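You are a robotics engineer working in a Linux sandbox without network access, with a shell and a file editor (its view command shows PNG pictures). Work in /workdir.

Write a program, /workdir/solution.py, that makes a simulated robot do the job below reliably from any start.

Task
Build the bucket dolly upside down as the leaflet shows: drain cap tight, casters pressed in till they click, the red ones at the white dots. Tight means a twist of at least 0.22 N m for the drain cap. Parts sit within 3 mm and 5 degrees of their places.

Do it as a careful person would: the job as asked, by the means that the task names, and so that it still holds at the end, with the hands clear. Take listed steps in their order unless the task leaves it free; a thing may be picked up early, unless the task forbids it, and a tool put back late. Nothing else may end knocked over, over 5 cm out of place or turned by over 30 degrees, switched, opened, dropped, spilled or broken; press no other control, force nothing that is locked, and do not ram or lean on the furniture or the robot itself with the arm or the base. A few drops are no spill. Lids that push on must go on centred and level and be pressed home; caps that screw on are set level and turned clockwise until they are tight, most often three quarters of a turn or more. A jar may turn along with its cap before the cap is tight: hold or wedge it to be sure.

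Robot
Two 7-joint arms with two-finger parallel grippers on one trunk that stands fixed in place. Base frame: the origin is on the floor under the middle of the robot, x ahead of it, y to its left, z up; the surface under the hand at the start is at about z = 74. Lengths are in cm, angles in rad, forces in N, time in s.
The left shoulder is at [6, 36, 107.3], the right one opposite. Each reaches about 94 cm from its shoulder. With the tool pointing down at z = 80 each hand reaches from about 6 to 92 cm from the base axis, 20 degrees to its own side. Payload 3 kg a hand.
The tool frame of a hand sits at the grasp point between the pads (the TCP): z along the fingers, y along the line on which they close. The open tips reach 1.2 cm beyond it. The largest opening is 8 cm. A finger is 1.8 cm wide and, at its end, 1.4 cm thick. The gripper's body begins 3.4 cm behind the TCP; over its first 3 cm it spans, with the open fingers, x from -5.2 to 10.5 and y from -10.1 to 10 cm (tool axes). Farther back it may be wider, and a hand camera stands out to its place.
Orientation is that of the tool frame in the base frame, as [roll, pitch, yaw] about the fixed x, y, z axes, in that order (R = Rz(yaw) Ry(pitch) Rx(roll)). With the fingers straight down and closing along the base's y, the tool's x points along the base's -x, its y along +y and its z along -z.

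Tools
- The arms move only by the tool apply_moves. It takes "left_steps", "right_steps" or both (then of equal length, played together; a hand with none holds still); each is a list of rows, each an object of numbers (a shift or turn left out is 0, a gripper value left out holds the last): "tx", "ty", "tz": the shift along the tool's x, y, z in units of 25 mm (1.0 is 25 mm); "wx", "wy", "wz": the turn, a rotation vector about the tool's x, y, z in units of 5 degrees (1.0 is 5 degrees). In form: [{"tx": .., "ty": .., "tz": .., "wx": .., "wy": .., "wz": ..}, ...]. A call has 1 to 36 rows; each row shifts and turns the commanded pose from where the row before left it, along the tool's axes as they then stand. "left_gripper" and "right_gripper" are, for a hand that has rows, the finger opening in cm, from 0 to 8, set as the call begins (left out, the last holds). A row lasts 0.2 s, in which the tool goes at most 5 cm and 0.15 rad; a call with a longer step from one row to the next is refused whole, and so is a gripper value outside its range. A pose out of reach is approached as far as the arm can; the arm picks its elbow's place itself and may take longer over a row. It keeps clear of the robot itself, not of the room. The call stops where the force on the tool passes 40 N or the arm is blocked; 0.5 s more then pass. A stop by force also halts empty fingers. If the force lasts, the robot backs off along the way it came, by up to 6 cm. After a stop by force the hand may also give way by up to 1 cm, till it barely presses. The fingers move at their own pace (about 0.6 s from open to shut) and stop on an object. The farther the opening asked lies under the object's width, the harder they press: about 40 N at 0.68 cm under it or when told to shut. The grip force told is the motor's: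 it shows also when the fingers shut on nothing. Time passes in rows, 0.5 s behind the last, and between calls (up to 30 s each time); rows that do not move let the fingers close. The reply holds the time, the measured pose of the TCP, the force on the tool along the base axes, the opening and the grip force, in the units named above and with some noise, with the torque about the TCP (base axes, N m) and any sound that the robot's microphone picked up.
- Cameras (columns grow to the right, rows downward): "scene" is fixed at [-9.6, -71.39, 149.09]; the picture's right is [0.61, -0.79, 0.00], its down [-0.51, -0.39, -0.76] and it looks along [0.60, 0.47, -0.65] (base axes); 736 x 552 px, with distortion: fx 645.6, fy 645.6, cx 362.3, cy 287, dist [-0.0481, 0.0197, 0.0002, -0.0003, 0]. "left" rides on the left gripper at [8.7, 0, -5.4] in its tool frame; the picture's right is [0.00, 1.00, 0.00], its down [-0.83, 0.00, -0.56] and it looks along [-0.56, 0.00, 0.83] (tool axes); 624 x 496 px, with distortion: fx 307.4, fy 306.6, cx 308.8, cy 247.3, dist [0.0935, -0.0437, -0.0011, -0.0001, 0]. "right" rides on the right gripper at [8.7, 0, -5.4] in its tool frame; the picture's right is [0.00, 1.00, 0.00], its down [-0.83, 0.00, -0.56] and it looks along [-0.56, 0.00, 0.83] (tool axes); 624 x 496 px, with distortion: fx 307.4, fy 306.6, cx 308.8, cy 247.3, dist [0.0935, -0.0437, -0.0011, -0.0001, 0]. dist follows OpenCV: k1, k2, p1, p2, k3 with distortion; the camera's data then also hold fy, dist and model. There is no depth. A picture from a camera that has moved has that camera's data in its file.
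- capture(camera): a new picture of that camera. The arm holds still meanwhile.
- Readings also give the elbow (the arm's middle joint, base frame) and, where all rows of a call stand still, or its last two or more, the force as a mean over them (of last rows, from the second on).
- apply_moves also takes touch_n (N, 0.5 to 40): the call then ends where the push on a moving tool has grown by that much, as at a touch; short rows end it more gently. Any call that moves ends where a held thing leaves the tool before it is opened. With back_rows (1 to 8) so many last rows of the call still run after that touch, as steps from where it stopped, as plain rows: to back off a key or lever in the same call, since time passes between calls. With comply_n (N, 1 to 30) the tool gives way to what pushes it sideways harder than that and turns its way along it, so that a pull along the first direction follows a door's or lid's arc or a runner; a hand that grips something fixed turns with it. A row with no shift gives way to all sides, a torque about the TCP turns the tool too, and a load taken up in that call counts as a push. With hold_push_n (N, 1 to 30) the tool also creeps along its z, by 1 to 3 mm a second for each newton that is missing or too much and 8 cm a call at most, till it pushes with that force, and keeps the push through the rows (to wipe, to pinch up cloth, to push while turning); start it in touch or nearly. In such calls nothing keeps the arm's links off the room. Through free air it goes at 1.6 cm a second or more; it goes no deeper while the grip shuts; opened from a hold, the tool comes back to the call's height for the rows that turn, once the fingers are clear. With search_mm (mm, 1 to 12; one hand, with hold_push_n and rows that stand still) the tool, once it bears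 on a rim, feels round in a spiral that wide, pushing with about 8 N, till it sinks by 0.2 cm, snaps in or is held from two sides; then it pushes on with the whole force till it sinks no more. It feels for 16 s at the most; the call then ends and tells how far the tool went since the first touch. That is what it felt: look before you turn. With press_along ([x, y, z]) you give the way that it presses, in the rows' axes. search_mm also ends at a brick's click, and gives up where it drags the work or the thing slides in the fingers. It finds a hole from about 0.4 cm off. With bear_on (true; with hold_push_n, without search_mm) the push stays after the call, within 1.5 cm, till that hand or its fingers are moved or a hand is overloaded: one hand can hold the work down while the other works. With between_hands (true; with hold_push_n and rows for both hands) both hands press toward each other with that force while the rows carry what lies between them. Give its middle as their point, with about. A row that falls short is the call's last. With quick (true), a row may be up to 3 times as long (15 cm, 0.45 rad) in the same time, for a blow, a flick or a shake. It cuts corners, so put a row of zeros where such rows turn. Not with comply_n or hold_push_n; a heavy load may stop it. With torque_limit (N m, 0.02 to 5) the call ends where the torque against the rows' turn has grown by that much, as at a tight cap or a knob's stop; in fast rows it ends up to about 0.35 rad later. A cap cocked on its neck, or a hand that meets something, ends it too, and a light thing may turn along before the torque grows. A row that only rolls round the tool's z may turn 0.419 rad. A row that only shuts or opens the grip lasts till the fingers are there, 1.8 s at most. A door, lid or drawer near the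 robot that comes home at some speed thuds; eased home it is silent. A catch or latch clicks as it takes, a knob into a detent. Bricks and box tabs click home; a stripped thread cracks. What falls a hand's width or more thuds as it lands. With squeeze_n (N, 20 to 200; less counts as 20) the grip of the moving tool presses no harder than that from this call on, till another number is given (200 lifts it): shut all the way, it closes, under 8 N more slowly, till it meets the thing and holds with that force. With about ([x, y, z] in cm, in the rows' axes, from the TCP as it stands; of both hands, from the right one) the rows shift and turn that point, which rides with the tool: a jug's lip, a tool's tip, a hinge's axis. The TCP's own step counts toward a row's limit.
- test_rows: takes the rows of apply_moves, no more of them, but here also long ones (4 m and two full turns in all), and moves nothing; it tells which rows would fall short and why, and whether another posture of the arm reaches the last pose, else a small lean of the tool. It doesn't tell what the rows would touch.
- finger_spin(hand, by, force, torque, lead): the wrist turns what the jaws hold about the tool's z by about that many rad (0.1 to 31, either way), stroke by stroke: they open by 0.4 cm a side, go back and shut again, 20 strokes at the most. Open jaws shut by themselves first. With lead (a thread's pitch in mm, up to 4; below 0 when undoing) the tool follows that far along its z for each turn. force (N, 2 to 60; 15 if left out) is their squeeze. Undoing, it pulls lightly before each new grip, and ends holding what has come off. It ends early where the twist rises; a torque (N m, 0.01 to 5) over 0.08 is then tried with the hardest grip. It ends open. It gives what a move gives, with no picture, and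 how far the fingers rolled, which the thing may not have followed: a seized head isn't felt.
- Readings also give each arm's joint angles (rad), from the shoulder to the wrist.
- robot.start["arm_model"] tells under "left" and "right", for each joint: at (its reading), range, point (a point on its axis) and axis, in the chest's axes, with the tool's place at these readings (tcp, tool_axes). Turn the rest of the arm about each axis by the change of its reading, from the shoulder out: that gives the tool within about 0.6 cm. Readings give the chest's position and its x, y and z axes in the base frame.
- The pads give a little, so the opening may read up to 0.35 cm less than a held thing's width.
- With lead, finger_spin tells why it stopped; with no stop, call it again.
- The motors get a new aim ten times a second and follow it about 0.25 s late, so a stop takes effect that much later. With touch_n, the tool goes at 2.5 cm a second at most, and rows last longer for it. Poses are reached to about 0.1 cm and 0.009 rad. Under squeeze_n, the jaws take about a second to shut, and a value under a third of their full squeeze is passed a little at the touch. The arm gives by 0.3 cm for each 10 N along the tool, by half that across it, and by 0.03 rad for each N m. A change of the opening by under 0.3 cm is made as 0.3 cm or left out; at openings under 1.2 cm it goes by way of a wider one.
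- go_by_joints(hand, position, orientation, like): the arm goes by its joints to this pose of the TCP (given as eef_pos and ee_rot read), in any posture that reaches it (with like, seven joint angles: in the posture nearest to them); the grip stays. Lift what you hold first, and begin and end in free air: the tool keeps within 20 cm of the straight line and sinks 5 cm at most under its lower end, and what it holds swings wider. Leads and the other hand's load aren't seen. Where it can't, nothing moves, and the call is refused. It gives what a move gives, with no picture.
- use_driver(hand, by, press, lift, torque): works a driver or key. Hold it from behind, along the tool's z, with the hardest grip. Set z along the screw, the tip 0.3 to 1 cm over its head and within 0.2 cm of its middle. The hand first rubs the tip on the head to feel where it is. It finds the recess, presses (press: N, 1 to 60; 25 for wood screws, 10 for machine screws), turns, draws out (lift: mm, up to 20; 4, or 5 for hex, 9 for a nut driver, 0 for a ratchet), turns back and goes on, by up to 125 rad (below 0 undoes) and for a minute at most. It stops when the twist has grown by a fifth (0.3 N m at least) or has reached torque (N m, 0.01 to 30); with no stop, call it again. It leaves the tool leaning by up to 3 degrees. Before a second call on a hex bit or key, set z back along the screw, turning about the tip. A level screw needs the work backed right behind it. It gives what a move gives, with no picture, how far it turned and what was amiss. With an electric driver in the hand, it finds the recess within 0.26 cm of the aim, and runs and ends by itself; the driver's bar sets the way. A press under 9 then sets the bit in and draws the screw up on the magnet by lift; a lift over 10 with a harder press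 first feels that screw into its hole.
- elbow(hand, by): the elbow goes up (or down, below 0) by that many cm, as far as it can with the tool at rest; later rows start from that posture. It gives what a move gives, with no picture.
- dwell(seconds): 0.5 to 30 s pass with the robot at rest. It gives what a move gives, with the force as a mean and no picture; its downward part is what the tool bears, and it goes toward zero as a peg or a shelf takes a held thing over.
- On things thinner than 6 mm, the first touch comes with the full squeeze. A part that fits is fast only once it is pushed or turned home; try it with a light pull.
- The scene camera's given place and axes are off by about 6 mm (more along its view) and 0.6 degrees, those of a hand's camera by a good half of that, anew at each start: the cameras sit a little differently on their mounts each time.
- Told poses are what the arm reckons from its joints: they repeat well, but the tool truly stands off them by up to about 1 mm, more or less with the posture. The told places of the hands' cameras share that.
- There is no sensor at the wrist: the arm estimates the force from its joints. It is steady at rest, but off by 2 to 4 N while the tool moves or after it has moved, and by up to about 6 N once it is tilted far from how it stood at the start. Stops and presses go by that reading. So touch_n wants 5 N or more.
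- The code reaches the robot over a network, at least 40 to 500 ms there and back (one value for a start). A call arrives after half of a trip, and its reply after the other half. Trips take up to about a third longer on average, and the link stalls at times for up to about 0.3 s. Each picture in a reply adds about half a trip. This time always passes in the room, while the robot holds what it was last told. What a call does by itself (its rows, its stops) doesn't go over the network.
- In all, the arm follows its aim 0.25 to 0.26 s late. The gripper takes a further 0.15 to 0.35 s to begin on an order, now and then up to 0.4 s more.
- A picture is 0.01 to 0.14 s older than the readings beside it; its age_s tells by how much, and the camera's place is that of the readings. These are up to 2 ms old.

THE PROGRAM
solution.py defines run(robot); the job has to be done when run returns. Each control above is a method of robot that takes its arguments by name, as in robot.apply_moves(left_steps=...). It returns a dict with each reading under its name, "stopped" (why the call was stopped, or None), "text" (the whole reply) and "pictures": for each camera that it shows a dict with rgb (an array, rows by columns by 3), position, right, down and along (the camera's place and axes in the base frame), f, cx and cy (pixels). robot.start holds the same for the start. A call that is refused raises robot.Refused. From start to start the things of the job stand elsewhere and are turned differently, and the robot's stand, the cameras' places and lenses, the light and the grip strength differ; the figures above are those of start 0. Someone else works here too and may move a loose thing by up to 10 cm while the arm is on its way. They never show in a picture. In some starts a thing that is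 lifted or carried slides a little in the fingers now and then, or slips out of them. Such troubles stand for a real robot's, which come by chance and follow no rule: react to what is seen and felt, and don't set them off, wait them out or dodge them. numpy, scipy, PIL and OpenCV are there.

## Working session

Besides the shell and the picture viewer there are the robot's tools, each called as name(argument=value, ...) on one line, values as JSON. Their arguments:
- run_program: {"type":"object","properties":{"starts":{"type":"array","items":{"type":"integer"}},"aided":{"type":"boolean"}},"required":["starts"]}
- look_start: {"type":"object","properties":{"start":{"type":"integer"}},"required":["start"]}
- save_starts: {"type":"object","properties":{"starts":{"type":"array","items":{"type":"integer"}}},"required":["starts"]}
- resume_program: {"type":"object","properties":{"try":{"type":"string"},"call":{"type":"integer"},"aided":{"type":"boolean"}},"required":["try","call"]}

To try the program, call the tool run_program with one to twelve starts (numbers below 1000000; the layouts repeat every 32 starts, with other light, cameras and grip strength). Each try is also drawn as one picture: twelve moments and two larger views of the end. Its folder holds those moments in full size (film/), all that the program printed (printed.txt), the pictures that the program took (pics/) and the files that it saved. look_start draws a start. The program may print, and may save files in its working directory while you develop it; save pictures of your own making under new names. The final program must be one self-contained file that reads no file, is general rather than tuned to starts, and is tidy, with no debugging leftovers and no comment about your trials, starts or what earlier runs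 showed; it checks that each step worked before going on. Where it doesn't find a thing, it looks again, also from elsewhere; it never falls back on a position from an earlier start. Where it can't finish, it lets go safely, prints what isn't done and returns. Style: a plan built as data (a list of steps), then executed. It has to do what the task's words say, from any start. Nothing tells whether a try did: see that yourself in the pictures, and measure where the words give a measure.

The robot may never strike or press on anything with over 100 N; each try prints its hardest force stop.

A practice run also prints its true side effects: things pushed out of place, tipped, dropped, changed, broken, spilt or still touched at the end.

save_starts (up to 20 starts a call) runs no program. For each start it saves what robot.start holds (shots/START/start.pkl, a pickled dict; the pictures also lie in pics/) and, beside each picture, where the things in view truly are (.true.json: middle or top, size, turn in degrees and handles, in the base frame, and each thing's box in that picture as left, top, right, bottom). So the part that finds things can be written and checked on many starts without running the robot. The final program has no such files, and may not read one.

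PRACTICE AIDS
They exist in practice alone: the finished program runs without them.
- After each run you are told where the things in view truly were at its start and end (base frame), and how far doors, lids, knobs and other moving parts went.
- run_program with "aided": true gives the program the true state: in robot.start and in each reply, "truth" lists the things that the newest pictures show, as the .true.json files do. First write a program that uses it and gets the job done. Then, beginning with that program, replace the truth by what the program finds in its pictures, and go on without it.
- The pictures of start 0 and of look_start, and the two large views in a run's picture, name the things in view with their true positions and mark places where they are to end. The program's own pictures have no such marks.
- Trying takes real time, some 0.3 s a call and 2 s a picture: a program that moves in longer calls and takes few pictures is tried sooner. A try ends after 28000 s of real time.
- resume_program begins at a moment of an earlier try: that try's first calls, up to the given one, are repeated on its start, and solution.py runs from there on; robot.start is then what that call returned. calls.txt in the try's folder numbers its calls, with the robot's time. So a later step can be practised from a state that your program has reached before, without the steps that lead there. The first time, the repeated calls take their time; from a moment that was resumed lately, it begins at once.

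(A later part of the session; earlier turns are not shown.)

View /workdir/tmp/a.png

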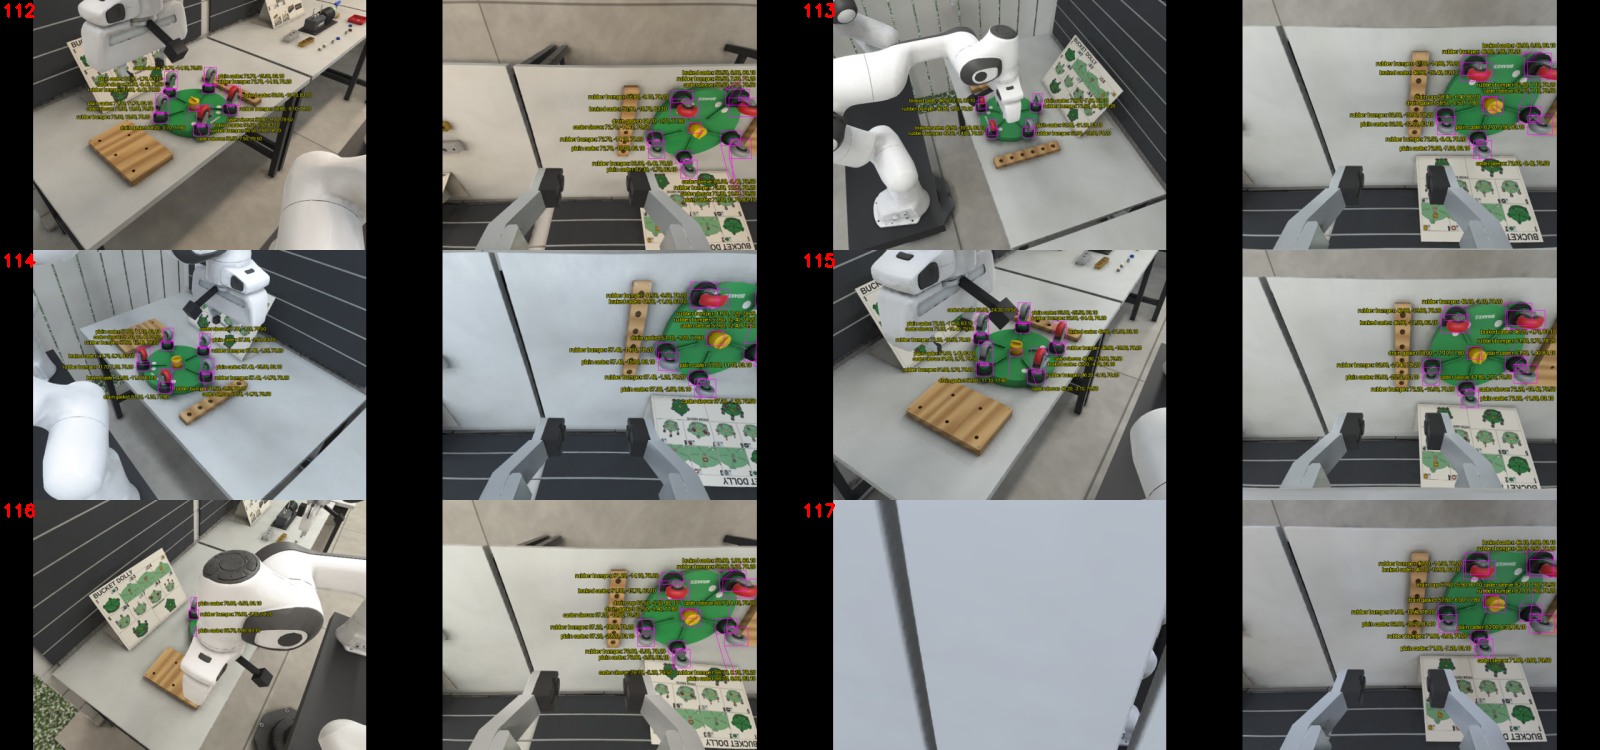

